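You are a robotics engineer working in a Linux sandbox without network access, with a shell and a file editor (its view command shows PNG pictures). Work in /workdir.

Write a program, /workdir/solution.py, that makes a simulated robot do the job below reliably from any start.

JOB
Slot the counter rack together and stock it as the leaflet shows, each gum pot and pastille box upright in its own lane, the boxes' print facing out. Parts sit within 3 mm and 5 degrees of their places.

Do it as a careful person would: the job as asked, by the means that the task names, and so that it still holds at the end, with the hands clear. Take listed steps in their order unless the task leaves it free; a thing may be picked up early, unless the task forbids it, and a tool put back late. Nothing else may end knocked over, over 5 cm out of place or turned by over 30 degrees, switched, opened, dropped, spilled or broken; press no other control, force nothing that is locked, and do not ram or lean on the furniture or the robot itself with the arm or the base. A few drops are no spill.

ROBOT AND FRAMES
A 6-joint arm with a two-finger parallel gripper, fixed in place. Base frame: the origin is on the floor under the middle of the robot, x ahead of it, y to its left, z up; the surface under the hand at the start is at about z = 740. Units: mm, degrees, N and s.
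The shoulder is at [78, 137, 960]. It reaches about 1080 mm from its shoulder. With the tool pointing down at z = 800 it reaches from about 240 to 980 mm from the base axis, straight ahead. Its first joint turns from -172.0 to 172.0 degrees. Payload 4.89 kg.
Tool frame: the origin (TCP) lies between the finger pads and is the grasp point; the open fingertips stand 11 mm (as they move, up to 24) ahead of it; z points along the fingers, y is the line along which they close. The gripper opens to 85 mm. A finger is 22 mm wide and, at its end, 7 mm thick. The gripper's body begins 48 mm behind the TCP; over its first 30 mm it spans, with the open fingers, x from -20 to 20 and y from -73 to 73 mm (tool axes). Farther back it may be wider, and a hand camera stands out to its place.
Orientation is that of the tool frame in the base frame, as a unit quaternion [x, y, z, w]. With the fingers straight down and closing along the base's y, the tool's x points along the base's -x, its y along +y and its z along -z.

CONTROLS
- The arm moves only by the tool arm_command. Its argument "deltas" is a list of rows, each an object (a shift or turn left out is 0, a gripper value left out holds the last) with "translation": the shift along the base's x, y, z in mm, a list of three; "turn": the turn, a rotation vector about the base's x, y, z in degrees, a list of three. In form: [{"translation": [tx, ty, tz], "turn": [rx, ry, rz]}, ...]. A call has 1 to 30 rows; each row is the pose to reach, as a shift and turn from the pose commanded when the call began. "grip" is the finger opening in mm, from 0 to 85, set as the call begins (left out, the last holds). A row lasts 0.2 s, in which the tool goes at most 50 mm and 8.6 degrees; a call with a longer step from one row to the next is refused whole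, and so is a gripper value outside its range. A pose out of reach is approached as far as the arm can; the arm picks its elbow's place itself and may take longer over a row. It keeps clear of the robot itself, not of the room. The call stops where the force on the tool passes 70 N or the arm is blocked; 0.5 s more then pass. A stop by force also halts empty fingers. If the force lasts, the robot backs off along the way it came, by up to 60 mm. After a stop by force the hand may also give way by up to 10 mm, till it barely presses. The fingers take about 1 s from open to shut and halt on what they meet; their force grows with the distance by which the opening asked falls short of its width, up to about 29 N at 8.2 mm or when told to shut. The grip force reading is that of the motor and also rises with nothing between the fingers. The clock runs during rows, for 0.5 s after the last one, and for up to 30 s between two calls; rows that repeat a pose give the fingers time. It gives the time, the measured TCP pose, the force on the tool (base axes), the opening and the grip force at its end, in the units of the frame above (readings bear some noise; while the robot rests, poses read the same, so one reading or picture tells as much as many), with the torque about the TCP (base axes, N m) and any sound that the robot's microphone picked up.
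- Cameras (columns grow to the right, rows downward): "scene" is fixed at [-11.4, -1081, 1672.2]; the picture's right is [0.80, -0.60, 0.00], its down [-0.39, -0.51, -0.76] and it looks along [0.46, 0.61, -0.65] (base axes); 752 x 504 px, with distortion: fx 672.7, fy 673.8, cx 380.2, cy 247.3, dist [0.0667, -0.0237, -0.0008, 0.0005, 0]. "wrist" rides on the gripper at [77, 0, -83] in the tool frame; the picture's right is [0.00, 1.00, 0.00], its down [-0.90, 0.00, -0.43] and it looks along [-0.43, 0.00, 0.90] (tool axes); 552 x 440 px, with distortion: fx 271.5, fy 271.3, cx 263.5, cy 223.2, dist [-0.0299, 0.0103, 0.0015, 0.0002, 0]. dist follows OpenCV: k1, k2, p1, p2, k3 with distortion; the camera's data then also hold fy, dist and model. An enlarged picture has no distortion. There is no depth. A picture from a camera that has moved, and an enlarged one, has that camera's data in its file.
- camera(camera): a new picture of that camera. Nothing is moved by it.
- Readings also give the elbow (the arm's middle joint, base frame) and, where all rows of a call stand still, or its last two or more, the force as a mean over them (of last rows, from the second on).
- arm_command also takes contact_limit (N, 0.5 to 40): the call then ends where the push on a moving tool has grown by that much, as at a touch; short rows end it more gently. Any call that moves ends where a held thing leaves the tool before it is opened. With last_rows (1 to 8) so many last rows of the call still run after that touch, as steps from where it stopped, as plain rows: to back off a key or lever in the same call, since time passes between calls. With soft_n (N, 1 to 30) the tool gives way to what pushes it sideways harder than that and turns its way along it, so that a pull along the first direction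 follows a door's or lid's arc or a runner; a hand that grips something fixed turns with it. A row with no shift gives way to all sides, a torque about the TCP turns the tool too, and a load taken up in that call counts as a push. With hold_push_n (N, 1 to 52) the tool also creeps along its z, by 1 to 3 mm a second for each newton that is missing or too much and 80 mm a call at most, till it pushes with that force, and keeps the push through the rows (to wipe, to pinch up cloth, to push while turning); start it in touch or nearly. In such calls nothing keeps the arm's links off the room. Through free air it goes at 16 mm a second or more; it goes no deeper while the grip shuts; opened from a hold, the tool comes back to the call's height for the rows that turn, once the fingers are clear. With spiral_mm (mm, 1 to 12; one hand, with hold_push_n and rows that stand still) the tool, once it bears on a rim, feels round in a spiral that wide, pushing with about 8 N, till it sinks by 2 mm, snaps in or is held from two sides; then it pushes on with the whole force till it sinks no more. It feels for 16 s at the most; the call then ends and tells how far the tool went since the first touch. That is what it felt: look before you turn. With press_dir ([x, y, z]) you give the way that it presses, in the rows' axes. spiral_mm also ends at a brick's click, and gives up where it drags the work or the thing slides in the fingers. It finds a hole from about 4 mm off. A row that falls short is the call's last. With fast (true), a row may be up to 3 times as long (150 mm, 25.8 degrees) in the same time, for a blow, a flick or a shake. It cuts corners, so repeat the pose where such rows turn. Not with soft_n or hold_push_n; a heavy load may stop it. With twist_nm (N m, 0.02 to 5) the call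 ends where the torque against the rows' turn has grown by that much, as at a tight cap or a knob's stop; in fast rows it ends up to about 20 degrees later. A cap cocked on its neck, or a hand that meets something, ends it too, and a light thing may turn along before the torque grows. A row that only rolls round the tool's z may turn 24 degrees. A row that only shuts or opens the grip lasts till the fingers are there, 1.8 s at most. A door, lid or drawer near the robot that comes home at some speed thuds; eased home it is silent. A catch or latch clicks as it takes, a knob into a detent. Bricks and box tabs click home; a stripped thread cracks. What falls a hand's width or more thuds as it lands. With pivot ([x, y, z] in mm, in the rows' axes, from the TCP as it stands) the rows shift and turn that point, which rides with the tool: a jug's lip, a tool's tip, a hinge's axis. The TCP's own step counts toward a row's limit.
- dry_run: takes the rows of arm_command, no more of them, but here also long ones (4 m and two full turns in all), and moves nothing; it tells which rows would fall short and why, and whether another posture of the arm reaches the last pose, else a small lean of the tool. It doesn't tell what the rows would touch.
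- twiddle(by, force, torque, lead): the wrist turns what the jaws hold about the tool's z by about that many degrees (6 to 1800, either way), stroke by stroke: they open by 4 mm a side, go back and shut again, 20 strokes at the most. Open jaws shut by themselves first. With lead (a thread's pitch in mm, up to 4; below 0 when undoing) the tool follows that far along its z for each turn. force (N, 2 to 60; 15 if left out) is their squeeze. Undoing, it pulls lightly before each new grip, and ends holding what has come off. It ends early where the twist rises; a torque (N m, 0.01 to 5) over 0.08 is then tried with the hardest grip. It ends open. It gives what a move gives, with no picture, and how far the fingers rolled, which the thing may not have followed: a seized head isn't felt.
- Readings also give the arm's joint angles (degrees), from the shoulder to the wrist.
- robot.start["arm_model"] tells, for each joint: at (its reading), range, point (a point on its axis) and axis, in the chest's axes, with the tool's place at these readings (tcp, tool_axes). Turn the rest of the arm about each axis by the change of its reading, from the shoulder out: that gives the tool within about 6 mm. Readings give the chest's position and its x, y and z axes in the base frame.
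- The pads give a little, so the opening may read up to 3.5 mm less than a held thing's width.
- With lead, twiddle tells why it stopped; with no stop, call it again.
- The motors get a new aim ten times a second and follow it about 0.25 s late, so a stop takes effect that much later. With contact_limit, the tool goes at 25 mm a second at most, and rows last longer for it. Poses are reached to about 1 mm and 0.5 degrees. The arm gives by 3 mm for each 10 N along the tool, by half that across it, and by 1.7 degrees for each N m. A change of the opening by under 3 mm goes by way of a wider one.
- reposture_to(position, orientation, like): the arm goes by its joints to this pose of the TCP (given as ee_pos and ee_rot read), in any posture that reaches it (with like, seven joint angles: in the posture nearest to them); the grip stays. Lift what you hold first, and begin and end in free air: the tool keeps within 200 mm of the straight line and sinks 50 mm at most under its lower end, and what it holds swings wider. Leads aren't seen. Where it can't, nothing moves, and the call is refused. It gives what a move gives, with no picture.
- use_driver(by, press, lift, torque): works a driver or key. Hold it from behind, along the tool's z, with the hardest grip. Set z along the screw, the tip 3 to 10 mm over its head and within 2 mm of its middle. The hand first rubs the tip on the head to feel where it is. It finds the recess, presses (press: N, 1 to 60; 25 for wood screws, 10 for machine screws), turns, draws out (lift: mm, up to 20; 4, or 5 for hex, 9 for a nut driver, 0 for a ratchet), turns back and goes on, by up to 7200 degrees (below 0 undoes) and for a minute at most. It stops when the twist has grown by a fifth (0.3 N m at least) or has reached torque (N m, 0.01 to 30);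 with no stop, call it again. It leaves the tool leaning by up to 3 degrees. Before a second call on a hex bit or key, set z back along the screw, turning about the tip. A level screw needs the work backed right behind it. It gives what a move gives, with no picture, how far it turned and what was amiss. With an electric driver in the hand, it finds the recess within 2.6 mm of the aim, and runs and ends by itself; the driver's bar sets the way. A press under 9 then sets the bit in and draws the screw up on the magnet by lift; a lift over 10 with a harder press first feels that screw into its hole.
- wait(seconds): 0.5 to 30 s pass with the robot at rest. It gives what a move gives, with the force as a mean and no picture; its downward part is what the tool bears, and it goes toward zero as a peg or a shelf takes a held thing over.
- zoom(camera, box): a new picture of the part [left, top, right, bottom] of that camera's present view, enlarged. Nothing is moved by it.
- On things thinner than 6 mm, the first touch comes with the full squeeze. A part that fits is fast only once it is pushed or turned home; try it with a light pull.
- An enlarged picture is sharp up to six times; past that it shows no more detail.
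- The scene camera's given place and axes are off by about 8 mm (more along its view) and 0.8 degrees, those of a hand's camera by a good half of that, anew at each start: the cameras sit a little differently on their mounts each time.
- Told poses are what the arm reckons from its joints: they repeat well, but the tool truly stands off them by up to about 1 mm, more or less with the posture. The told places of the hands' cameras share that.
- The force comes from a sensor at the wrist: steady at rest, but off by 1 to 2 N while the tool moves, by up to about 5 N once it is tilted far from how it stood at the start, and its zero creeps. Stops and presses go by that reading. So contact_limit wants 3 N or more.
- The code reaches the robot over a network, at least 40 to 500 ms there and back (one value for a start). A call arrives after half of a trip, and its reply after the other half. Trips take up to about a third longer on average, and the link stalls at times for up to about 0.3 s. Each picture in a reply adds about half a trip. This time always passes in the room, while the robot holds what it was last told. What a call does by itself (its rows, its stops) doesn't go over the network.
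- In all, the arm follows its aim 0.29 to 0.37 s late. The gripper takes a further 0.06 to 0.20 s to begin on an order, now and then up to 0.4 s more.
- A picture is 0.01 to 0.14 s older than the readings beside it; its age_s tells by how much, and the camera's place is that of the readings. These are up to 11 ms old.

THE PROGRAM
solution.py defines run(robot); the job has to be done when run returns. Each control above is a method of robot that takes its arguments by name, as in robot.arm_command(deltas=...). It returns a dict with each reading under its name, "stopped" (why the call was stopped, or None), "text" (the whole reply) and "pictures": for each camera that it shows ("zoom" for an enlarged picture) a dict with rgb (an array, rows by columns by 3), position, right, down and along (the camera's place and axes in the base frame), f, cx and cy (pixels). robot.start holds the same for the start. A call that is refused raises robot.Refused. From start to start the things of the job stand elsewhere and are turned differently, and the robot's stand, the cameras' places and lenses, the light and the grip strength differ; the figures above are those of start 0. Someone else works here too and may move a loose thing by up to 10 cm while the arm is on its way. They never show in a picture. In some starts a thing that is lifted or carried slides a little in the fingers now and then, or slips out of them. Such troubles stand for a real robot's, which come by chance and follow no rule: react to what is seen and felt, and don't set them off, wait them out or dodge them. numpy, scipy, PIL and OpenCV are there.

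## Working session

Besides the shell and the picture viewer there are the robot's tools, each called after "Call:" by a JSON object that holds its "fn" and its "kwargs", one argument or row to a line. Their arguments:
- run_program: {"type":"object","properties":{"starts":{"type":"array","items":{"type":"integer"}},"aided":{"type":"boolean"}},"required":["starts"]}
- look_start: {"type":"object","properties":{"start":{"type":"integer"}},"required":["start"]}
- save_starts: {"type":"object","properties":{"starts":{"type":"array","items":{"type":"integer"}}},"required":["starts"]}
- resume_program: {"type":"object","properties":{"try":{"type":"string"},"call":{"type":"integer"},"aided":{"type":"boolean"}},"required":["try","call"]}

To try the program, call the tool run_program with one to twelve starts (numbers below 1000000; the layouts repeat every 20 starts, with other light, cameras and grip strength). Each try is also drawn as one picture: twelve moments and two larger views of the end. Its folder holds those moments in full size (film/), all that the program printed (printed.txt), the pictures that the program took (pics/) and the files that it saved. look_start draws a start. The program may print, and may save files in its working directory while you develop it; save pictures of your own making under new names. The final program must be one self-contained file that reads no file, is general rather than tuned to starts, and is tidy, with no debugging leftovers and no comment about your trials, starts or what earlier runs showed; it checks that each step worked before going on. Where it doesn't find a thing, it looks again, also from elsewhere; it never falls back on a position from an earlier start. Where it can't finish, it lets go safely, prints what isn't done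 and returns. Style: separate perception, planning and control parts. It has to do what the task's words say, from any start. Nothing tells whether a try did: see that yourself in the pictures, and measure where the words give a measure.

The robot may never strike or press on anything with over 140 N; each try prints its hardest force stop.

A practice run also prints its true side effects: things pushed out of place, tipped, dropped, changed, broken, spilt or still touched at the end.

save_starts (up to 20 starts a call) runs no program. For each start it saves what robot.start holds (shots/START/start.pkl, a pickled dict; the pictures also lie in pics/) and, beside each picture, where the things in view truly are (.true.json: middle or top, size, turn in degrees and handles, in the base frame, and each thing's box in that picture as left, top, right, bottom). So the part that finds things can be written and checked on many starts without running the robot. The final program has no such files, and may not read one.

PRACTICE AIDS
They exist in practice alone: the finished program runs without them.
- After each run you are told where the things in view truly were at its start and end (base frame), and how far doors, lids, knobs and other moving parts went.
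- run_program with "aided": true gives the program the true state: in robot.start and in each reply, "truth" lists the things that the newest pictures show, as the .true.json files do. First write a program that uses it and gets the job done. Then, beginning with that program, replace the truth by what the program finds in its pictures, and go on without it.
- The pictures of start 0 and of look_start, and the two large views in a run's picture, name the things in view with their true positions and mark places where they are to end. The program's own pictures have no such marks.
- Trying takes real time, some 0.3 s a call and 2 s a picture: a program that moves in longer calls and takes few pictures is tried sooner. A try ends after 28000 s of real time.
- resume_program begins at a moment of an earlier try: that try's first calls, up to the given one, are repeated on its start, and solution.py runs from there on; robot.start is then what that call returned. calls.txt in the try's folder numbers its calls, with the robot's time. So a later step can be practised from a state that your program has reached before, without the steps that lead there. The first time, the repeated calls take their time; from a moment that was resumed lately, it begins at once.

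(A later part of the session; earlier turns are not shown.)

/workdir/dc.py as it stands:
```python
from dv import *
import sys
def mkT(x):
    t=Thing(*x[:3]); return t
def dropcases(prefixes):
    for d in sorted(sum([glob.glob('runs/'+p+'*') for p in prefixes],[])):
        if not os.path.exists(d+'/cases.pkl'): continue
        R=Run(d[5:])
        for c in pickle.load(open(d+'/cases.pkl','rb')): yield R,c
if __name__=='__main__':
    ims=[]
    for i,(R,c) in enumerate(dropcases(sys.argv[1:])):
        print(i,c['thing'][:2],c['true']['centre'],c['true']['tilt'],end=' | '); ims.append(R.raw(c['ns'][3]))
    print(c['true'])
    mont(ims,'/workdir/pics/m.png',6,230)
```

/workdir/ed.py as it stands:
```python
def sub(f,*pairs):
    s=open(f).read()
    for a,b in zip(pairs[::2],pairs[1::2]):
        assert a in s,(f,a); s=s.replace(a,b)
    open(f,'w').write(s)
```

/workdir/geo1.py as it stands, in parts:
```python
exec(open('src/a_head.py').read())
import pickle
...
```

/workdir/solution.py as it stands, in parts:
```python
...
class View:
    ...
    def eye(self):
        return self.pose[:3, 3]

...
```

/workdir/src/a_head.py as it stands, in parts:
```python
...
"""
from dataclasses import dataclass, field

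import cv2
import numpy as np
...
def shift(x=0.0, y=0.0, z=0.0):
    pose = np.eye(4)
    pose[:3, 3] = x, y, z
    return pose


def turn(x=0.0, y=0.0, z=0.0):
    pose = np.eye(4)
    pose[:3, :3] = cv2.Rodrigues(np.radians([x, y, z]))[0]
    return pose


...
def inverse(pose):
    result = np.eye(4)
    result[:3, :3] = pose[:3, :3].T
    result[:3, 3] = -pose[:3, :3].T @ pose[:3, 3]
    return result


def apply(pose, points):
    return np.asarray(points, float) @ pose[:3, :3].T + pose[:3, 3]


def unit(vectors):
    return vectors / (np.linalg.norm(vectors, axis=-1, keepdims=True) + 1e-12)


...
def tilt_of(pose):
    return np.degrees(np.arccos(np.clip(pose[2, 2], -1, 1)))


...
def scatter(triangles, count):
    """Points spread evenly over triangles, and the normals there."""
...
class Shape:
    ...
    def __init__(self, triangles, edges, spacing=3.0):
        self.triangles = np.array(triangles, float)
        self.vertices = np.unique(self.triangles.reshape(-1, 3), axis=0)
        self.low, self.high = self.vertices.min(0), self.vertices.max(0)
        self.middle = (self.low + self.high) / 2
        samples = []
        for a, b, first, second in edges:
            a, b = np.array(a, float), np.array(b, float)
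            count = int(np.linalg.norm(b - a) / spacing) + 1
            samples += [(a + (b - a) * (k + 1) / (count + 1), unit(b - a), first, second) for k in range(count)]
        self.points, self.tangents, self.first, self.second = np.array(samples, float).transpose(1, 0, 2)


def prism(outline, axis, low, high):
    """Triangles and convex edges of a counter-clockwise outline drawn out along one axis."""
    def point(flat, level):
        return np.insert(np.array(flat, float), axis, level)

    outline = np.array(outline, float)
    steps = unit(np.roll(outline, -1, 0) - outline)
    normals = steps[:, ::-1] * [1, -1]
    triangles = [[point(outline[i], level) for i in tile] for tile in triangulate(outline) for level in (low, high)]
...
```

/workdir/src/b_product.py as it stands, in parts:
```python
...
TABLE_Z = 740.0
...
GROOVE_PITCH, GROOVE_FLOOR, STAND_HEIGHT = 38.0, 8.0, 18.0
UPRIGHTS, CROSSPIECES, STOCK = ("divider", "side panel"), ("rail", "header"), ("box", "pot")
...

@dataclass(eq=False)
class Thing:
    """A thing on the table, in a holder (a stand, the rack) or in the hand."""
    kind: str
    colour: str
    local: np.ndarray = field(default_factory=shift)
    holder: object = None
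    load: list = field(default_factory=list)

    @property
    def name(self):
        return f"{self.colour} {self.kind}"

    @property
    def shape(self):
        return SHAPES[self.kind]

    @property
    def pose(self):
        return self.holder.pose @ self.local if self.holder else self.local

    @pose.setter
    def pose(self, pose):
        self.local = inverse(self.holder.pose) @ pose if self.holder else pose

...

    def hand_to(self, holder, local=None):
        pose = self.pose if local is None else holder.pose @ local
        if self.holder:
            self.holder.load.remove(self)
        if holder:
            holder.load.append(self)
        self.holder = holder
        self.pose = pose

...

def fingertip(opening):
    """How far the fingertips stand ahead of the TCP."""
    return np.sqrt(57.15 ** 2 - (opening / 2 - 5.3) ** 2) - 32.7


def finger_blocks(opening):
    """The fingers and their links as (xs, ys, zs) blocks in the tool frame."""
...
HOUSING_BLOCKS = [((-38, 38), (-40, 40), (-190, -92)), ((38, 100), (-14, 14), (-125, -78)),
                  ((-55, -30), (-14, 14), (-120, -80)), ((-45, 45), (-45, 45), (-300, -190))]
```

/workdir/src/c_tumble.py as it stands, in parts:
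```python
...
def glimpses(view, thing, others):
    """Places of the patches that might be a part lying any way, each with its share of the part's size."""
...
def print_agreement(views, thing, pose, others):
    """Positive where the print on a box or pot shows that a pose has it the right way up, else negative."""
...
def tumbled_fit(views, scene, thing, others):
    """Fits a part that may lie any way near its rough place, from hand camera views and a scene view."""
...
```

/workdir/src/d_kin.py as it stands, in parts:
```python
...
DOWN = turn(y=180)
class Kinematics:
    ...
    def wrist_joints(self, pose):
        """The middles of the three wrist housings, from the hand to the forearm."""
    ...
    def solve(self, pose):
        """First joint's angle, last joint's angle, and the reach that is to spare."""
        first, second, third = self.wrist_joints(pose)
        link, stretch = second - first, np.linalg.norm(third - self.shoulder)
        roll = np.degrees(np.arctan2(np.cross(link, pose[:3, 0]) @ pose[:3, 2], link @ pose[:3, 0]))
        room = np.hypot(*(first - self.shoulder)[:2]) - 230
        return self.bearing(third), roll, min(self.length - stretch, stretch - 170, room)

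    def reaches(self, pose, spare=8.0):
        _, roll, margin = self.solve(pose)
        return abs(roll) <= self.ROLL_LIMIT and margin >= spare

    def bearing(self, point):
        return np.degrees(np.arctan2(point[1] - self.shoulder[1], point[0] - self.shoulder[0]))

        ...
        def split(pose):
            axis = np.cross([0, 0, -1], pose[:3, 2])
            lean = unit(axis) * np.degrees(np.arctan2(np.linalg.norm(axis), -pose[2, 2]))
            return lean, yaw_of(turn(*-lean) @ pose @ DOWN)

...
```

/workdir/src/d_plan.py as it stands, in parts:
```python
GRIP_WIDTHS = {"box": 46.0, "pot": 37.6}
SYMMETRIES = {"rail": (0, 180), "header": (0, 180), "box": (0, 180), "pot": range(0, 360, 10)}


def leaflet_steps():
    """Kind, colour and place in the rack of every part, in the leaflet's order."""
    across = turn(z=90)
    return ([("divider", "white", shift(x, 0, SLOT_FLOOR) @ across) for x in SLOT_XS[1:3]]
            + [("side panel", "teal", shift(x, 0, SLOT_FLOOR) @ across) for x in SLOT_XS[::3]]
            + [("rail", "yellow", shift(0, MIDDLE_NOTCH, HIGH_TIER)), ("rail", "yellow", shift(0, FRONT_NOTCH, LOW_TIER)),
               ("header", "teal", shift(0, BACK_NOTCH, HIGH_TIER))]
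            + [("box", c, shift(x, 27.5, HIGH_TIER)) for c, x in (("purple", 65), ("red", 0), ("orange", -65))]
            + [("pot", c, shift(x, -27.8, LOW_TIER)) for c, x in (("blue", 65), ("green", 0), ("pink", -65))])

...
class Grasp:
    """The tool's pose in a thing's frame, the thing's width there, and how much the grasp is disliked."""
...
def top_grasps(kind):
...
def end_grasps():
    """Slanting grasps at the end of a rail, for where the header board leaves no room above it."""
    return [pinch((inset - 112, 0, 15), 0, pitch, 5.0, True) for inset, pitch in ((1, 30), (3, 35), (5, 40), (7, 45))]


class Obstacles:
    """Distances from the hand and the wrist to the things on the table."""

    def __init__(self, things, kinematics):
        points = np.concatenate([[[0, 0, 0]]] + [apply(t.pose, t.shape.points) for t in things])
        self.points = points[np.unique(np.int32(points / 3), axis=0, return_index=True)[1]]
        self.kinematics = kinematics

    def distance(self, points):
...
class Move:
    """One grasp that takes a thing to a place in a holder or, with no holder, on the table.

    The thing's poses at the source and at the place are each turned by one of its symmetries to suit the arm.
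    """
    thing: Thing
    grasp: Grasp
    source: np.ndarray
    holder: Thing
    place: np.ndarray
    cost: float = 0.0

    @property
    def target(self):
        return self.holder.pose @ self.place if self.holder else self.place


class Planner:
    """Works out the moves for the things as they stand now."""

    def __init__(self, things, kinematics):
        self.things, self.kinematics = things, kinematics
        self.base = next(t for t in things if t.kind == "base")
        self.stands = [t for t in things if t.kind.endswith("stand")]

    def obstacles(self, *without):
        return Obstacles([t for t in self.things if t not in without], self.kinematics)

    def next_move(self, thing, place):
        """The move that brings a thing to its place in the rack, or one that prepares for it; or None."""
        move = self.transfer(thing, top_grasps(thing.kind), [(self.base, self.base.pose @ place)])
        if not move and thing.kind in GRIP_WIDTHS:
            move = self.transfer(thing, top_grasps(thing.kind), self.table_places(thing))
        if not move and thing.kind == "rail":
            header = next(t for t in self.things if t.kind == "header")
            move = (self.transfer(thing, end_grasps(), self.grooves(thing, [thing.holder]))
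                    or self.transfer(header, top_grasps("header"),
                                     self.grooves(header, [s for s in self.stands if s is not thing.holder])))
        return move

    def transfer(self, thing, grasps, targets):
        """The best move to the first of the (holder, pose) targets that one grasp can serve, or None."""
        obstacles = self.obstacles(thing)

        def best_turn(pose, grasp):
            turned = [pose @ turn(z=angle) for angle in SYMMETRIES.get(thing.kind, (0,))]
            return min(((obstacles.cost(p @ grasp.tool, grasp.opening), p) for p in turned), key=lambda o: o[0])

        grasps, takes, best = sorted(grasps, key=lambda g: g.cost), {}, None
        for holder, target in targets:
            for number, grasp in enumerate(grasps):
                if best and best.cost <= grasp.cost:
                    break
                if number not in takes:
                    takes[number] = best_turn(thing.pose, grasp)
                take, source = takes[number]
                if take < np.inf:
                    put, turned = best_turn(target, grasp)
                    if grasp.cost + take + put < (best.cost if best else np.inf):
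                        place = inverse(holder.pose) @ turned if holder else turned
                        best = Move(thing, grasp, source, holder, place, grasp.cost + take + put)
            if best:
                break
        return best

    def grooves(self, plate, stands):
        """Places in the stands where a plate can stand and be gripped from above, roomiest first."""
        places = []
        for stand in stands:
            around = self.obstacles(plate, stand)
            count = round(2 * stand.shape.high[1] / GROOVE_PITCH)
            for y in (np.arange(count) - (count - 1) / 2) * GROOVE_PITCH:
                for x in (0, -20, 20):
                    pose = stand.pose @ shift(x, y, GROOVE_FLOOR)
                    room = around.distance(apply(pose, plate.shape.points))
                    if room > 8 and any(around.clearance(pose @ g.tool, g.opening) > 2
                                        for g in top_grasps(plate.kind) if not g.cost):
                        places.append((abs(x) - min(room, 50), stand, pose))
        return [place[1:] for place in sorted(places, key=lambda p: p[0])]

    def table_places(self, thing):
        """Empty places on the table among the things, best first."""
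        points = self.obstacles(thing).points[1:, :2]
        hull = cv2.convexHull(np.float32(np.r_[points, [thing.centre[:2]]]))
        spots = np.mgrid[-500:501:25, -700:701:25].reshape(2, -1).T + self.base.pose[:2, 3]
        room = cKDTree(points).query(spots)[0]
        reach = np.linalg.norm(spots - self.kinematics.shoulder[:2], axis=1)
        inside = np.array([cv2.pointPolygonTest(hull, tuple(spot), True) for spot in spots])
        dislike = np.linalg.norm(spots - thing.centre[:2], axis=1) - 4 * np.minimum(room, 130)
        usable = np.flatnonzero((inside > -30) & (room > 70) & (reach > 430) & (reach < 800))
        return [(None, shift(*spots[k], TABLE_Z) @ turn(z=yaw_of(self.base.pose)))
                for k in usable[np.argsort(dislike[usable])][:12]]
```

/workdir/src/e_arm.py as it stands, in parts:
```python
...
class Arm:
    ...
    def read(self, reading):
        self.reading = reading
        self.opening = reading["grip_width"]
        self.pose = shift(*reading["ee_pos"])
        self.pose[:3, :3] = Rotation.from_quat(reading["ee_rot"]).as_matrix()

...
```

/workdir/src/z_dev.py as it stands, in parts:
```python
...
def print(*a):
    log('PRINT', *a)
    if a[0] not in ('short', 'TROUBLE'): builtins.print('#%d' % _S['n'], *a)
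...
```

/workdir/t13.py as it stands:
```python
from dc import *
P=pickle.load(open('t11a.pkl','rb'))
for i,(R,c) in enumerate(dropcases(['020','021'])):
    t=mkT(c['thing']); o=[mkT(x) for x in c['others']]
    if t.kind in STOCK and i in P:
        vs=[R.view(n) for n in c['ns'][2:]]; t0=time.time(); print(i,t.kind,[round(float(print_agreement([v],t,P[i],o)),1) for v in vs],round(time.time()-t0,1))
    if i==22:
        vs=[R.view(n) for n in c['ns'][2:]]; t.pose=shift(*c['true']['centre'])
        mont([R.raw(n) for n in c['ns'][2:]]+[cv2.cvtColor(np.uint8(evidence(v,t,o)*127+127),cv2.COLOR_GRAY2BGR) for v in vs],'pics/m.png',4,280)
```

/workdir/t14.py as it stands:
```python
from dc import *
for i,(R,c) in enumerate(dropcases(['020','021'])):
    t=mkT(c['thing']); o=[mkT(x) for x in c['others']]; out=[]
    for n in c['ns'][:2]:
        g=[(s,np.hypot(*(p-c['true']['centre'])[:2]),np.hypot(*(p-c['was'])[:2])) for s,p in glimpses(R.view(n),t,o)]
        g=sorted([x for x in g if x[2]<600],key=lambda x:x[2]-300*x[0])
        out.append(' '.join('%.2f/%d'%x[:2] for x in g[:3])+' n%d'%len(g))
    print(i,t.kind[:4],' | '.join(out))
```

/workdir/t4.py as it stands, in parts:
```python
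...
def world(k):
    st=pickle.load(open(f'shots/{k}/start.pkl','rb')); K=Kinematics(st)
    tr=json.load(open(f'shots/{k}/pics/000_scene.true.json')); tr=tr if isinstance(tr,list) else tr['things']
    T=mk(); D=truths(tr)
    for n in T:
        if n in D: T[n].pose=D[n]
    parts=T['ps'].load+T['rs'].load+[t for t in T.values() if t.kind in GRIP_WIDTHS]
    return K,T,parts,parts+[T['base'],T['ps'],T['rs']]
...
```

```bash
cd /workdir
cat t4.py; python3 - <<'E'
from ed import sub
s=open('src/d_plan.py').read()
a=s.index('class Obstacles:'); b=s.index('@dataclass\nclass Move')
s=s[:a]+'''def free_grasps(kind, pose):
    """Grasps from whichever side is up, for a part that lies any way."""
    grasps, up = [], pose[2, :3]
    for number, (x, z, axis, width) in enumerate(HOLDS[kind]):
        closing = unit(np.cross(up, (1e-3, 0, 1))) if kind == "pot" else np.eye(3)[axis]
        if abs(closing @ up) > 0.75:
            continue
        down = unit((closing @ up) * closing - up)
        for side, pitch in product((1, -1), (0, 20, -20, 38, -38, 45, -45, 52, -52)):
            tool = shift(x, 0, z)
            tool[:3, :3] = np.c_[np.cross(side * closing, down), side * closing, down] @ turn(y=pitch)[:3, :3]
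            if axis == 2:
                # From edge to edge of a flat plate, only the lowest corners of the fingertips reach beside it.
                tool = tool @ shift(11 * np.sign(pitch), 0, -fingertip(width))
                grasps += [Grasp(shift(*depth * down) @ tool, width, number / 2 + 12 / depth) for depth in (2.3, 7)]
            else:
                grasps.append(Grasp(tool @ shift(z=8 - fingertip(width)), width, number / 2))
    return grasps


def raised(tool, distance):
    """The tool's pose some way off a grasp: upward, but in the plane of the pads."""
    return shift(*distance * unit((0, 0, 1) - tool[2, 1] * tool[:3, 1])) @ tool


class Zone:
    """The part of the room that is known to be free: over the things as they first stood, and up to the robot."""

    def __init__(self, points, shoulder):
        self.table = cv2.convexHull(np.float32(points[:, :2]))
        self.air = cv2.convexHull(np.float32(np.r_[points, [shoulder]][:, :2]))

    def excess(self, point, hull=None):
        """How far a point lies outside."""
        return -cv2.pointPolygonTest(self.air if hull is None else hull, tuple(point[:2]), True)


class Obstacles:
    """Distances from the hand and the wrist to the things on the table."""

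    def __init__(self, things, kinematics, zone):
        points = np.concatenate([[[0, 0, 0]]] + [t.surface for t in things])
        self.points = points[np.unique(np.int32(points / 3), axis=0, return_index=True)[1]]
        self.kinematics, self.zone = kinematics, zone

    def distances(self, points):
        """The level distance from each point to the nearest obstacle."""
        return cKDTree(self.points[:, :2]).query(points[:, :2])[0]

    def clearance(self, tool, opening):
        """The least gap while the hand comes down to a pose."""
        blocks = np.array(finger_blocks(opening) + HOUSING_BLOCKS, float)
        middles, halves = blocks.mean(2), np.ptp(blocks, axis=2) / 2
        gaps = [30.0, (apply(tool, middles)[:, 2] - halves @ np.abs(tool[2, :3])).min() - TABLE_Z + 1]
        points = apply(inverse(tool), self.points)
        way = np.arange(0, 130, 8)[:, None] * (inverse(tool) @ raised(tool, 1))[:3, 3]
        for middle, half in zip(middles, halves):
            near = points[np.all(np.abs(points - middle - way[-1] / 2) < half + np.abs(way[-1]) / 2 + 7, axis=1)]
            if len(near):
                gaps.append((np.abs(near - middle - way[:, None]) - half).max(2).min())
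            if min(gaps) < 0:
                return min(gaps)
        joints = self.kinematics.wrist_joints(tool)
        for centre in np.r_[joints, (joints[1:] + joints[:-1]) / 2]:
            gaps += [np.linalg.norm(self.points - centre, axis=1).min() - 70, centre[2] - 70 - TABLE_Z]
        return min(gaps)

    def cost(self, tool, opening):
        """How awkward it is to bring the hand down to a pose; infinite where it cannot be done."""
        kinematics, lean = self.kinematics, 180 - tilt_of(tool)
        if lean > 56 or self.zone.excess(apply(tool, (0, 0, -250))) > max(self.zone.excess(tool[:3, 3]), 0) + 45:
            return np.inf
        if not (kinematics.reaches(tool) and kinematics.reaches(raised(tool, 45))):
            return np.inf
        gap = self.clearance(tool, opening)
        if gap < 0.5:
            return np.inf
        return max(0.0, 6 - gap) ** 2 / 5 + abs(kinematics.solve(tool)[1]) / 150 + (lean / 30) ** 2 + 8 * abs(tool[2, 1])


'''+s[b:]
a=s.index('class Planner:')
s=s[:a]+'''class Planner:
    """Works out the moves for one part, with the other things as they stand now."""

    def __init__(self, thing, others, kinematics, zone):
        self.thing, self.others, self.kinematics, self.zone = thing, others, kinematics, zone
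        self.base = next(t for t in others if t.kind == "base")
        self.stands = [t for t in others if t.kind.endswith("stand")]
        self.obstacles = Obstacles(others, kinematics, zone)

    def moves(self, place):
        """Moves that bring the part to its place in the rack, then those that prepare for that, best first."""
        thing, kind = self.thing, self.thing.kind
        direct = self.transfers(top_grasps(kind), [(self.base, self.base.pose @ place)])
        if kind in STOCK:
            yield from direct
            yield from self.stock_turns()
        elif thing.holder and tilt_of(thing.pose) < 20:
            yield from direct
            if kind == "rail" and thing.holder is not self.base:
                yield from self.rail_clearances()
        else:
            yield from self.plate_turns()
            yield from direct

    def rail_clearances(self):
        """Moves that part a rail from the header board beside it."""
        rail, header = self.thing, next((t for t in self.others if t.kind == "header"), None)
        yield from self.transfers(end_grasps(), self.grooves([rail.holder]))
        if header:
            planner = Planner(header, [rail] + [t for t in self.others if t is not header], self.kinematics, self.zone)
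            grooves = planner.grooves([stand for stand in self.stands if stand is not rail.holder])
            yield from planner.transfers(top_grasps("header"), grooves)

    def stock_turns(self):
        """Moves to an empty place: upright, or else lying with its top toward the robot, or else away from it."""
        kind = self.thing.kind
        grasps = top_grasps(kind) + free_grasps(kind, self.thing.pose)
        for pitch in (0, -90, 90):
            rests = [turn(y=pitch) @ turn(z=roll) for roll in ((0, 90) if kind == "box" else (0,))]
            yield from self.transfers(grasps, self.table_places(rests))

    def plate_turns(self):
        """Moves that stand a fallen plate in a groove, upright or first on its end, or lay it where there is room."""
        kind = self.thing.kind
        grasps = top_grasps(kind) + free_grasps(kind, self.thing.pose)
        upright = self.grooves(self.stands)
        yield from self.transfers(grasps, upright)
        for move in self.transfers(grasps, [place for pitch in (90, -90) for place in self.grooves(self.stands, pitch)]):
            if any(self.transfers(free_grasps(kind, move.target), upright, move.target)):
                yield move
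        rests = [turn(z=yaw) @ turn(x=roll) for yaw in (0, 180) for roll in (90, -90)]
        yield from self.transfers(grasps, self.table_places(rests))

    def transfers(self, grasps, targets, source=None):
        """For each (holder, pose) target that one grasp can serve, the best such move."""
        thing = self.thing
        source = thing.pose if source is None else source
        turns = [turn(z=angle) for angle in SYMMETRIES.get(thing.kind, (0,))]

        def best_turn(pose, grasp):
            cost, pose = min(((self.obstacles.cost(pose @ t @ grasp.tool, grasp.opening), pose @ t) for t in turns),
                             key=lambda option: option[0])
            if cost < np.inf:
                itself = Obstacles([Thing(thing.kind, thing.colour, pose)], self.kinematics, self.zone)
                cost = cost if itself.clearance(pose @ grasp.tool, grasp.opening + 4) > 0 else np.inf
            return cost, pose

        takes = [(grasp, *best_turn(source, grasp)) for grasp in grasps]
        takes = sorted(((grasp.cost + cost, grasp, pose) for grasp, cost, pose in takes), key=lambda take: take[0])
        for holder, target in targets:
            best, least = None, np.inf
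            for take, grasp, pose in takes:
                if take >= least:
                    break
                put, turned = best_turn(target, grasp)
                if take + put < least:
                    best = Move(thing, grasp, pose, holder, inverse(holder.pose) @ turned if holder else turned)
                    least = take + put
            if best:
                yield best

    def grooves(self, stands, pitch=0):
        """Places in the stands where the plate can stand, upright or pitched onto an end, roomiest first."""
        plate, places = self.thing, []
        rest = resting(plate.shape, turn(y=pitch))
        yaws = (0,) if plate.kind in SYMMETRIES else (0, 180)
        for stand in stands:
            around = Obstacles([t for t in self.others if t is not stand], self.kinematics, self.zone)
            for y, x, yaw in product(groove_offsets(stand), (0, -20, 20), yaws):
                pose = stand.pose @ shift(x, y, GROOVE_FLOOR) @ turn(z=yaw) @ rest
                room = around.distances(apply(pose, plate.shape.points)).min()
                if room > 8 and (pitch or any(around.clearance(pose @ g.tool, g.opening) > 2
                                              for g in top_grasps(plate.kind) if not g.cost)):
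                    places.append((abs(x) - min(room, 50), stand, pose))
        return [place[1:] for place in sorted(places, key=lambda p: p[0])]

    def table_places(self, rests):
        """Empty places on the table that a leaning hand can get at, best first. The rests face away from the robot."""
        thing, kinematics = self.thing, self.kinematics
        spots = np.mgrid[-500:501:30, -700:701:30, 0:1].reshape(3, -1).T + self.base.pose[:3, 3]
        room = self.obstacles.distances(spots) - np.ptp(thing.shape.vertices, axis=0).max() / 2
        for k in np.argsort(np.linalg.norm(spots - thing.centre, axis=1) - 5 * np.minimum(room, 70)):
            spot = shift(*spots[k, :2], TABLE_Z) @ turn(z=kinematics.bearing(spots[k]))
            if room[k] > 15 and self.zone.excess(spots[k], self.zone.table) < 10 and all(
                    self.obstacles.cost(spot @ shift(z=35) @ turn(y=-lean) @ DOWN, 60) < np.inf for lean in (0, 45)):
                yield from ((None, spot @ resting(thing.shape, rest)) for rest in rests)


'''
open('src/d_plan.py','w').write(s)
sub('src/d_plan.py','''    place: np.ndarray
    cost: float = 0.0
''','''    place: np.ndarray
''','''range(0, 360, 10)}
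''','''range(0, 360, 10)}
# Where a part can be pinched: x and z in its frame, the axis along which the fingers close, and its width there.
HOLDS = {
    "box": [(0, z, axis, width) for z in (40, 60, 20) for axis, width in ((0, 46), (1, 32))],
    "pot": [(0, z, 1, 40.2) for z in (32, 16, 42)],
    "divider": [(1, 48, 1, 5), (-30, 28, 1, 5), (40, 48, 1, 5), (0, 14, 1, 5),
                (15, 30.5, 2, 61), (38, 30.5, 2, 61), (-44, 18, 2, 36)],
    "side panel": [(10, 55, 1, 5), (-35, 30, 1, 5), (45, 70, 1, 5), (0, 14, 1, 5), (-7, 37, 2, 74), (-44, 22, 2, 44)],
    "rail": [(0, 25.5, 1, 5), (0, 14, 1, 5), (0, 14, 2, 28), (-60, 14, 2, 28), (60, 14, 2, 28)],
    "header": [(0, 115, 1, 5), (0, 30, 1, 5), (-80, 100, 1, 5), (80, 100, 1, 5)],
}
''')
sub('src/a_head.py','''from dataclasses import dataclass, field
''','''from dataclasses import dataclass, field
from itertools import product
''','''.transpose(1, 0, 2)

''','''.transpose(1, 0, 2)
        self.skin, self.normals = scatter(self.triangles, int(np.ptp(self.vertices, axis=0).sum() ** 2 / 30))


def resting(shape, rotation):
    """The pose of a turned shape that rests on the plane z = 0, centred on the origin."""
    corners = apply(rotation, shape.vertices)
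    foot = corners[corners[:, 2] < corners[:, 2].min() + 3]
    return shift(*-(foot.min(0) + foot.max(0))[:2] / 2, -corners[:, 2].min()) @ rotation

''')
sub('src/b_product.py','''    def hand_to(''','''    @property
    def surface(self):
        """Points on the edges, and on the faces that are about level."""
        pose, shape = self.pose, self.shape
        points = apply(pose, np.r_[shape.points, shape.skin[np.abs(shape.normals @ pose[2, :3]) > 0.5]])
        return points[points[:, 2] > TABLE_Z + 2]

    def hand_to(''','''def fingertip(''','''def groove_offsets(stand):
    count = round(2 * stand.shape.high[1] / GROOVE_PITCH)
    return (np.arange(count) - (count - 1) / 2) * GROOVE_PITCH


def fingertip(''')
E
```

```text
from dv import *
from multiprocessing import Pool
def world(k):
    st=pickle.load(open(f'shots/{k}/start.pkl','rb')); K=Kinematics(st)
    tr=json.load(open(f'shots/{k}/pics/000_scene.true.json')); tr=tr if isinstance(tr,list) else tr['things']
    T=mk(); D=truths(tr)
    for n in T:
        if n in D: T[n].pose=D[n]
    parts=T['ps'].load+T['rs'].load+[t for t in T.values() if t.kind in GRIP_WIDTHS]
    return K,T,parts,parts+[T['base'],T['ps'],T['rs']]
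def one(k):
    K,T,parts,allt=world(k); base=T['base']; out=[]; t0=time.time()
    for kind,c,place in leaflet_steps():
        t=next(t for t in parts if (t.kind,t.colour)==(kind,c) and t.holder is not base)
        for _ in range(3):
            m=Planner(allt,K).next_move(t,place)
            if not m: out.append(kind[0]+'--'); t.hand_to(base,place); break
            out.append(f'{m.thing.kind[0]}{m.grasp.cost*5:.0f}/{m.cost-m.grasp.cost:.0f}'+('' if m.holder is base else '>'+(m.holder.kind[0].upper() if m.holder else 'T')))
            m.thing.hand_to(m.holder); m.thing.pose=m.target
            if m.holder is base: break
    return f'{k} {time.time()-t0:.0f}s '+' '.join(out)
if __name__=='__main__': print('\n'.join(Pool(2).map(one,range(20))))
```

```bash
cd /workdir && python3 - <<'E'
s=open('t4.py').read()
a=s.index('def one')
s=s[:a]+'''def desc(m):
    return '%s%d/%d%s'%(m.thing.kind[0],180-tilt_of(m.source@m.grasp.tool)+.5,180-tilt_of(m.target@m.grasp.tool)+.5,'' if m.holder and m.holder.kind=='base' else '>'+(m.holder.kind[0].upper() if m.holder else 'T')+'%d'%round(tilt_of(m.target))+'w%d'%m.grasp.width)
def chain(t,allt,place,K,Z,n=5):
    out=[]
    for _ in range(n):
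        m=next(Planner(t,[x for x in allt if x is not t],K,Z).moves(place),None)
        if not m: out.append(t.kind[0]+'--'); break
        out.append(desc(m)); m.thing.hand_to(m.holder); m.thing.pose=m.target
        if m.holder and m.holder.kind=='base': break
    return out
def one(k):
    K,T,parts,allt=world(k); base=T['base']; out=[]; t0=time.time(); Z=Zone(np.concatenate([t.corners for t in allt]),K.shoulder)
    for kind,c,place in leaflet_steps():
        t=next(t for t in parts if (t.kind,t.colour)==(kind,c) and t.holder is not base)
        out+=chain(t,allt,place,K,Z,3); t.hand_to(base,place)
    return f'{k} {time.time()-t0:.0f}s '+' '.join(out).replace('0/0','')
if __name__=='__main__': print('\\n'.join(Pool(2).map(one,range(20))))
'''
open('t4.py','w').write(s)
E
cat > t15.py <<'E'
from dc import *
from t4 import world,chain,Pool
C=list(dropcases(['020','021'])); P=pickle.load(open('t11.pkl','rb'))
def one(i):
    R,c=C[i]; K,T,parts,allt=world(int(R.dir.split('start')[1])); Z=Zone(np.concatenate([t.corners for t in allt]),K.shoulder)
    t=mkT(c['thing']); o=[mkT(x) for x in c['others']]; t.pose=P[i]; t0=time.time()
    place=next(p for k,col,p in leaflet_steps() if (k,col)==(t.kind,t.colour))
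    return '%d t%d '%(i,c['true']['tilt'])+' '.join(chain(t,o+[t],place,K,Z))+' %.0fs'%(time.time()-t0)
if __name__=='__main__': print('\n'.join(Pool(2).map(one,[int(a) for a in sys.argv[1:]] or list(P),1)))
E
export OMP_NUM_THREADS=1; python3 t4.py; python3 t15.py
```

```text
0 5s d d s s r r30/30>R0w5 r h b b b p p p
1 6s d d s s r r30/30>R0w5 r h b b b p p p
2 5s d d s s r r30/30>R0w5 r h b b b p p10/10 p20/20
3 6s d d s s r h>P0w5 r h b b b p p p
4 5s d d s s r r30/30>R0w5 r h b b b p p20/20 p
5 4s d d s s r r30/30>R0w5 r h b b b p10/10 p p25/25
6 6s d d s s r h>P0w5 r h b b b p p p
7 6s d d s s r h>P0w5 r h b b b p p p
8 5s d d s s r r30/30>R0w5 r h b b b p p p
9 4s d d s s r r30/30>R0w5 r h b b b p p p20/20
10 3s d d s10/10 s r h>P0w5 r h b b b p p40/40 p20/20
11 4s d d s s r r30/30>R0w5 r h10/10 b b b p p10/10 p10/10
12 5s d d s s r h>P0w5 r h b b b p p p
13 5s d d s s r r30/30>R0w5 r h b b b p p p
14 6s d d s s r h>P0w5 r h b b b p p p
15 5s d d s s r r30/30>R0w5 r h b b b p p p
16 6s d d s s r r30/30>R0w5 r h b b b p p p
17 5s d d s s r h>P0w5 r h b b b p p p10/10
18 5s d d s s r r30/30>R0w5 r h b b b p p p
19 6s d d s s r r30/30>R0w5 r h b b b p p p
0 t90 b20/20>T90w46 b50/40 1s
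1 t90 p38/51>T0w40 p0/0 2s
2 t90 b0/0>T90w46 b45/45>T0w46 b0/0 2s
4 t90 b0/0>T90w32 b45/45>T0w32 b0/0 2s
5 t0 p2/0 1s
6 t41 d-- 1s
7 t0 r0/0>R0w5 r0/0 1s
8 t90 b0/0>T90w46 b0/0>T90w46 b0/0>T90w46 b0/0>T90w46 b0/0>T90w46 15s
9 t90 p10/1>T90w40 p51/40 3s
10 t90 b0/0>T90w46 b38/52>T0w46 b0/0 2s
11 t90 b0/0>T90w46 b38/52>T0w46 b0/0 2s
12 t0 p2/0 1s
13 t68 d-- 2s
14 t104 r46/34>P90w28 r52/38>R0w5 r0/0 3s
15 t0 d0/0>P0w5 d0/0 0s
16 t90 r45/45>R90w28 r52/38>R0w5 r0/0 3s
17 t64 s-- 1s
18 t77 h-- 0s
19 t78 d-- 1s
20 t0 r0/0>R0w5 r0/0 1s
21 t92 s38/47>P90w44 s45/45>P0w5 s0/0 4s
22 t0 h5/1>R0w5 h0/0 1s
23 t41 d-- 1s
24 t0 r0/0>R0w5 r0/0 1s
25 t0 s0/0>P0w5 s0/0 1s
26 t102 h-- 0s
27 t90 d0/0>T90w61 d0/0>T90w61 d0/0>T90w61 d0/0>T90w61 d0/0>T90w61 27s
28 t90 r52/38>P90w28 r52/38>R0w5 r0/0 4s
29 t96 s45/47>P90w44 s45/45>P0w5 s0/0 3s
30 t5 h6/0>P0w5 h0/0 1s
31 t61 d-- 1s
32 t0 r0/0>R0w5 r0/0 1s
33 t103 h-- 0s
```

```bash
cd /workdir && python3 - <<'E'
from ed import sub
s=open('src/d_plan.py').read()
a=s.index('def free_grasps'); b=s.index('def raised')
s=s[:a]+'''def free_grasps(kind, pose):
    """Grasps from whichever side is up, for a part that lies any way."""
    grasps, up = [], pose[2, :3]
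    for number, (x, z, axis, width) in enumerate(HOLDS[kind]):
        closing, point = np.eye(3)[axis], np.array([x, 0.0, z])
        if kind == "pot" or axis == 2:
            closing = unit(np.cross(up, (1, 0, 0) if axis == 2 else (1e-3, 0, 1)))
        if abs(closing @ up) > 0.75 or (axis == 2 and abs(closing[2]) < 0.6):
            continue
        down = unit((closing @ up) * closing - up)
        if axis == 2:
            point, width = point + down * width / 2 * abs(up[2]), np.abs(closing) @ (0, 5, width)
        for side, pitch in product((1, -1), (0, 20, -20, 38, -38, 45, -45, 52, -52)):
            tool = shift(*point)
            tool[:3, :3] = np.c_[np.cross(side * closing, down), side * closing, down] @ turn(y=pitch)[:3, :3]
            if axis == 2:
                # From edge to edge of a flat plate, only the lowest corners of the fingertips reach beside it.
                tool = tool @ shift(11 * np.sign(pitch), 0, -fingertip(width))
                grasps += [Grasp(shift(*depth * down) @ tool, width, number / 2 + 12 / depth) for depth in (2.1, 7)]
            else:
                grasps.append(Grasp(tool @ shift(z=8 - fingertip(width)), width, number / 2))
    return grasps


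'''+s[b:]
a=s.index('    def moves(self'); b=s.index('    def transfers(')
s=s[:a]+'''    def moves(self, place):
        """Moves that bring the part to its place in the rack, then those that prepare for that, best first."""
        thing, kind = self.thing, self.thing.kind
        standing = tilt_of(thing.pose) < 15
        if standing and not thing.holder and kind not in STOCK:
            yield from self.transfers(top_grasps(kind), self.grooves(self.stands))
        if standing:
            yield from self.transfers(top_grasps(kind), [(self.base, self.base.pose @ place)])
        if kind == "rail" and standing and thing.holder in self.stands:
            yield from self.transfers(end_grasps(), self.grooves([thing.holder]))
        else:
            yield from self.stock_turns() if kind in STOCK else self.plate_turns()
        yield from self.clearances()

    def stock_turns(self):
        """Moves to an empty place: upright, or else lying with its top toward the robot, or else away from it."""
        kind = self.thing.kind
        grasps = free_grasps(kind, self.thing.pose) + (top_grasps(kind) if tilt_of(self.thing.pose) < 45 else [])
        for pitch in (0, -90, 90):
            rests = [turn(y=pitch) @ turn(z=roll) for roll in ((0, 90) if kind == "box" else (0,))]
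            yield from self.transfers(grasps, self.table_places(rests))

    def plate_turns(self):
        """Moves that stand a fallen plate upright, or first on its end, or else lay it where there is room."""
        def stances(pitches):
            yield from (place for pitch in pitches for place in self.grooves(self.stands, pitch))
            if kind in UPRIGHTS or not pitches[0]:
                yield from self.table_places([turn(z=yaw) @ turn(y=pitches[0]) for yaw in (135, -135, 45, -45)])

        kind = self.thing.kind
        grasps, upright = free_grasps(kind, self.thing.pose), list(stances([0]))
        yield from self.transfers(grasps, upright)
        for move in self.transfers(grasps, stances([90, -90])):
            if any(self.transfers(free_grasps(kind, move.target), upright, move.target)):
                yield move
        rests = [turn(z=yaw) @ turn(x=roll) for yaw in (0, 180) for roll in (90, -90)]
        yield from self.transfers(grasps, self.table_places(rests))

    def clearances(self):
        """Moves that take a standing neighbour out of the way."""
        thing = self.thing
        near = Obstacles([thing], self.kinematics, self.zone)
        gaps = {t: near.distances(t.surface).min() for t in self.others
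                if t.kind in HOLDS and t.holder is not self.base and tilt_of(t.pose) < 15}
        for other in sorted((t for t in gaps if gaps[t] < 50), key=lambda t: gaps[t] - t.shape.high[2] / 4):
            planner = Planner(other, [thing] + [t for t in self.others if t is not other], self.kinematics, self.zone)
            grooves = [] if other.kind in STOCK else planner.grooves(self.stands)
            places = chain(grooves, planner.table_places([turn(z=yaw) for yaw in (0, 90)]))
            yield from (move for move in planner.transfers(top_grasps(other.kind), places)
                        if near.distances(apply(move.target, other.shape.points)).min() > gaps[other] + 25)

'''+s[b:]
a=s.index('        for k in np.argsort(np.linalg.norm(spots')
s=s[:a]+'''        order = np.argsort(np.linalg.norm(spots - thing.centre, axis=1) - 5 * np.minimum(room, 70))
        frames = (shift(*spot[:2], TABLE_Z) @ turn(z=kinematics.bearing(spot)) for spot in spots[order[room[order] > 15]]
                  if self.zone.excess(spot, self.zone.table) < 10)
        usable = (frame for frame in frames
                  if all(self.obstacles.cost(frame @ shift(z=35) @ turn(y=-lean) @ DOWN, 60) < np.inf for lean in (0, 45)))
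        return ((None, frame @ resting(thing.shape, rest)) for frame in islice(usable, 16) for rest in rests)


'''
open('src/d_plan.py','w').write(s)
sub('src/a_head.py','import product','import chain, islice, product')
sub('src/d_plan.py','(-44, 18, 2, 36)]','(-44, 18, 2, 36), (-61, 18, 2, 36)]','''(0, 14, 1, 5), (-7, 37, 2, 74), (-44, 22, 2, 44)]''','''(0, 14, 1, 5),
                   (-7, 37, 2, 74), (-44, 22, 2, 44), (-61, 22, 2, 44)]''')
E
export OMP_NUM_THREADS=1; python3 t4.py | sed 's/d d s s r //; s/b b b//' | tr '\n' '|'; echo; python3 t15.py | tr '\n' '|'
```

```text
0 6s r30/30>R0w5 r h  p p p|1 7s r30/30>R0w5 r h  p p p|2 6s r30/30>R0w5 r h  p p10/10 p20/20|3 6s h>P0w5 r h  p p p|4 5s r30/30>R0w5 r h  p p20/20 p|5 5s r30/30>R0w5 r h  p10/10 p p25/25|6 8s h>P0w5 r h  p p p|7 7s h>P0w5 r h  p p p|8 6s r30/30>R0w5 r h  p p p|9 5s r30/30>R0w5 r h  p p p20/20|10 4s d d s10/10 s r h>P0w5 r h  p p40/40 p20/20|11 4s r30/30>R0w5 r h10/10  p p10/10 p10/10|12 7s h>P0w5 r h  p p p|13 6s r30/30>R0w5 r h  p p p|14 7s h>P0w5 r h  p p p|15 6s r30/30>R0w5 r h  p p p|16 7s r30/30>R0w5 r h  p p p|17 6s h>P0w5 r h  p p p10/10|18 5s r30/30>R0w5 r h  p p p|19 6s r30/30>R0w5 r h  p p p|
0 t90 b20/20>T90w46 b38/52>T0w46 b0/0 2s|1 t90 p38/51>T0w40 p0/0 2s|2 t90 b0/0>T90w46 b45/45>T0w46 b0/0 1s|4 t90 b0/0>T90w32 b45/45>T0w32 b0/0 1s|5 t0 p2/0 2s|6 t41 d52/38>P90w27 d45/45>P0w5 d0/0 2s|7 t0 r0/0>R0w5 r0/0 0s|8 t90 b0/0>T90w46 b0/0>T90w46 b0/0>T90w46 b0/0>T90w46 b0/0>T90w46 15s|9 t90 p10/1>T90w40 p38/52>T0w40 p0/0 5s|10 t90 b0/0>T90w46 b38/52>T0w46 b0/0 2s|11 t90 b0/0>T90w46 b38/52>T0w46 b0/0 1s|12 t0 p2/0 1s|13 t68 s0/0>P0w5 s0/0>T0w5 d-- 6s|14 t104 r45/34>P90w28 r52/38>R0w5 r0/0 2s|15 t0 d0/0>P0w5 d0/0 0s|16 t90 r45/45>R90w28 r52/38>R0w5 r0/0 2s|17 t64 b0/0>T0w46 b0/0>T0w46 b0/0>T0w46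 s-- 6s|18 t77 r0/0>R0w5 h-- 1s|19 t78 d38/44>P90w36 d52/38>T0w5 d0/0>P0w5 d0/0 4s|20 t0 r0/0>R0w5 r0/0 0s|21 t92 s38/47>P90w44 s45/45>P0w5 s0/0 5s|22 t0 h5/0>R0w5 h0/0 0s|23 t41 s0/0>T0w5 s0/0>T0w5 d-- 6s|24 t0 r0/0>R0w5 r0/0 0s|25 t0 s0/0>P0w5 s0/0 0s|26 t102 p10/10>T0w37 h-- 2s|27 t90 d45/45>P90w36 d45/45>T0w5 d0/0>P0w5 d0/0 4s|28 t90 r52/38>P90w28 r52/38>R0w5 r0/0 3s|29 t96 s45/47>P90w44 s45/45>P0w5 s0/0 4s|30 t5 h6/0>P0w5 h0/0 1s|31 t61 s0/0>P0w5 s0/0>T0w5 d-- 8s|32 t0 r0/0>R0w5 r0/0 0s|33 t103 h-- 1s|
```

```bash
cd /workdir && cat > t16.py <<'E'
from t15 import *
i=8
R,c=C[i]; K,T,parts,allt=world(int(R.dir.split('start')[1])); Z=Zone(np.concatenate([t.corners for t in allt]),K.shoulder)
t=mkT(c['thing']); o=[mkT(x) for x in c['others']]; t.pose=P[i]
place=next(p for k,col,p in leaflet_steps() if (k,col)==(t.kind,t.colour))
for _ in range(2):
    print(chain(t,o+[t],place,K,Z,1),t.centre,t.pose[:3,2],K.bearing(t.centre))
pl=Planner(t,o,K,Z)
for g in free_grasps('box',t.pose)[:18]:
    T_=t.pose@g.tool; print(T_[:3,2].round(1),round(pl.obstacles.cost(T_,g.opening),1),np.round(K.solve(T_)),round(pl.obstacles.clearance(T_,g.opening),1),round(Obstacles([t],K,Z).clearance(T_,g.opening+4),1),round(Z.excess(apply(T_,(0,0,-250)))))
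E
python3 t16.py
```

```text
['b0/0>T90w46'] [740.67 285.98 755.8 ] [0.92 0.39 0.  ] 22.782514162260068
['b0/0>T90w46'] [740.67 285.98 755.8 ] [0.92 0.39 0.  ] 22.782514162260068
[ 0. -0. -1.] 0.1 [ 12. -10. 189.] 9.6 4.4 -14
[-0.3 -0.1 -0.9] inf [13. -9. 93.] 6.3 4.4 73
[ 0.3  0.1 -0.9] 0.5 [ 11. -11. 274.] 6.3 4.4 -58
[-0.6 -0.2 -0.8] inf [14. -7.  8.] 4.3 4.4 144
[ 0.6  0.2 -0.8] 2.2 [  9. -11. 320.] 4.3 4.4 -63
[-0.7 -0.3 -0.7] inf [ 14.  -6. -22.] 3.9 4.4 168
[ 0.7  0.3 -0.7] inf [  9. -10. 308.] -2.1 4.4 -65
[-0.7 -0.3 -0.6] inf [ 15.  -5. -52.] 3.7 4.2 189
[ 0.7  0.3 -0.6] inf [  8.  -9. 304.] -5.6 -5.6 -66
[ 0. -0. -1.] inf [ 12. 170. 189.] 9.6 4.4 -14
[ 0.3  0.1 -0.9] inf [ 11. 169. 274.] 6.3 4.4 -58
[-0.3 -0.1 -0.9] inf [ 13. 171.  93.] 6.3 4.4 73
[ 0.6  0.2 -0.8] inf [  9. 169. 320.] 4.3 4.4 -63
[-0.6 -0.2 -0.8] inf [ 14. 173.   8.] 4.3 4.4 144
[ 0.7  0.3 -0.7] inf [  9. 170. 308.] -2.1 4.4 -65
[-0.7 -0.3 -0.7] inf [ 14. 174. -22.] 3.9 4.4 168
[ 0.7  0.3 -0.6] inf [  8. 171. 304.] -11.8 4.2 -66
[-0.7 -0.3 -0.6] inf [ 15. 175. -52.] -5.6 -5.6 189
```

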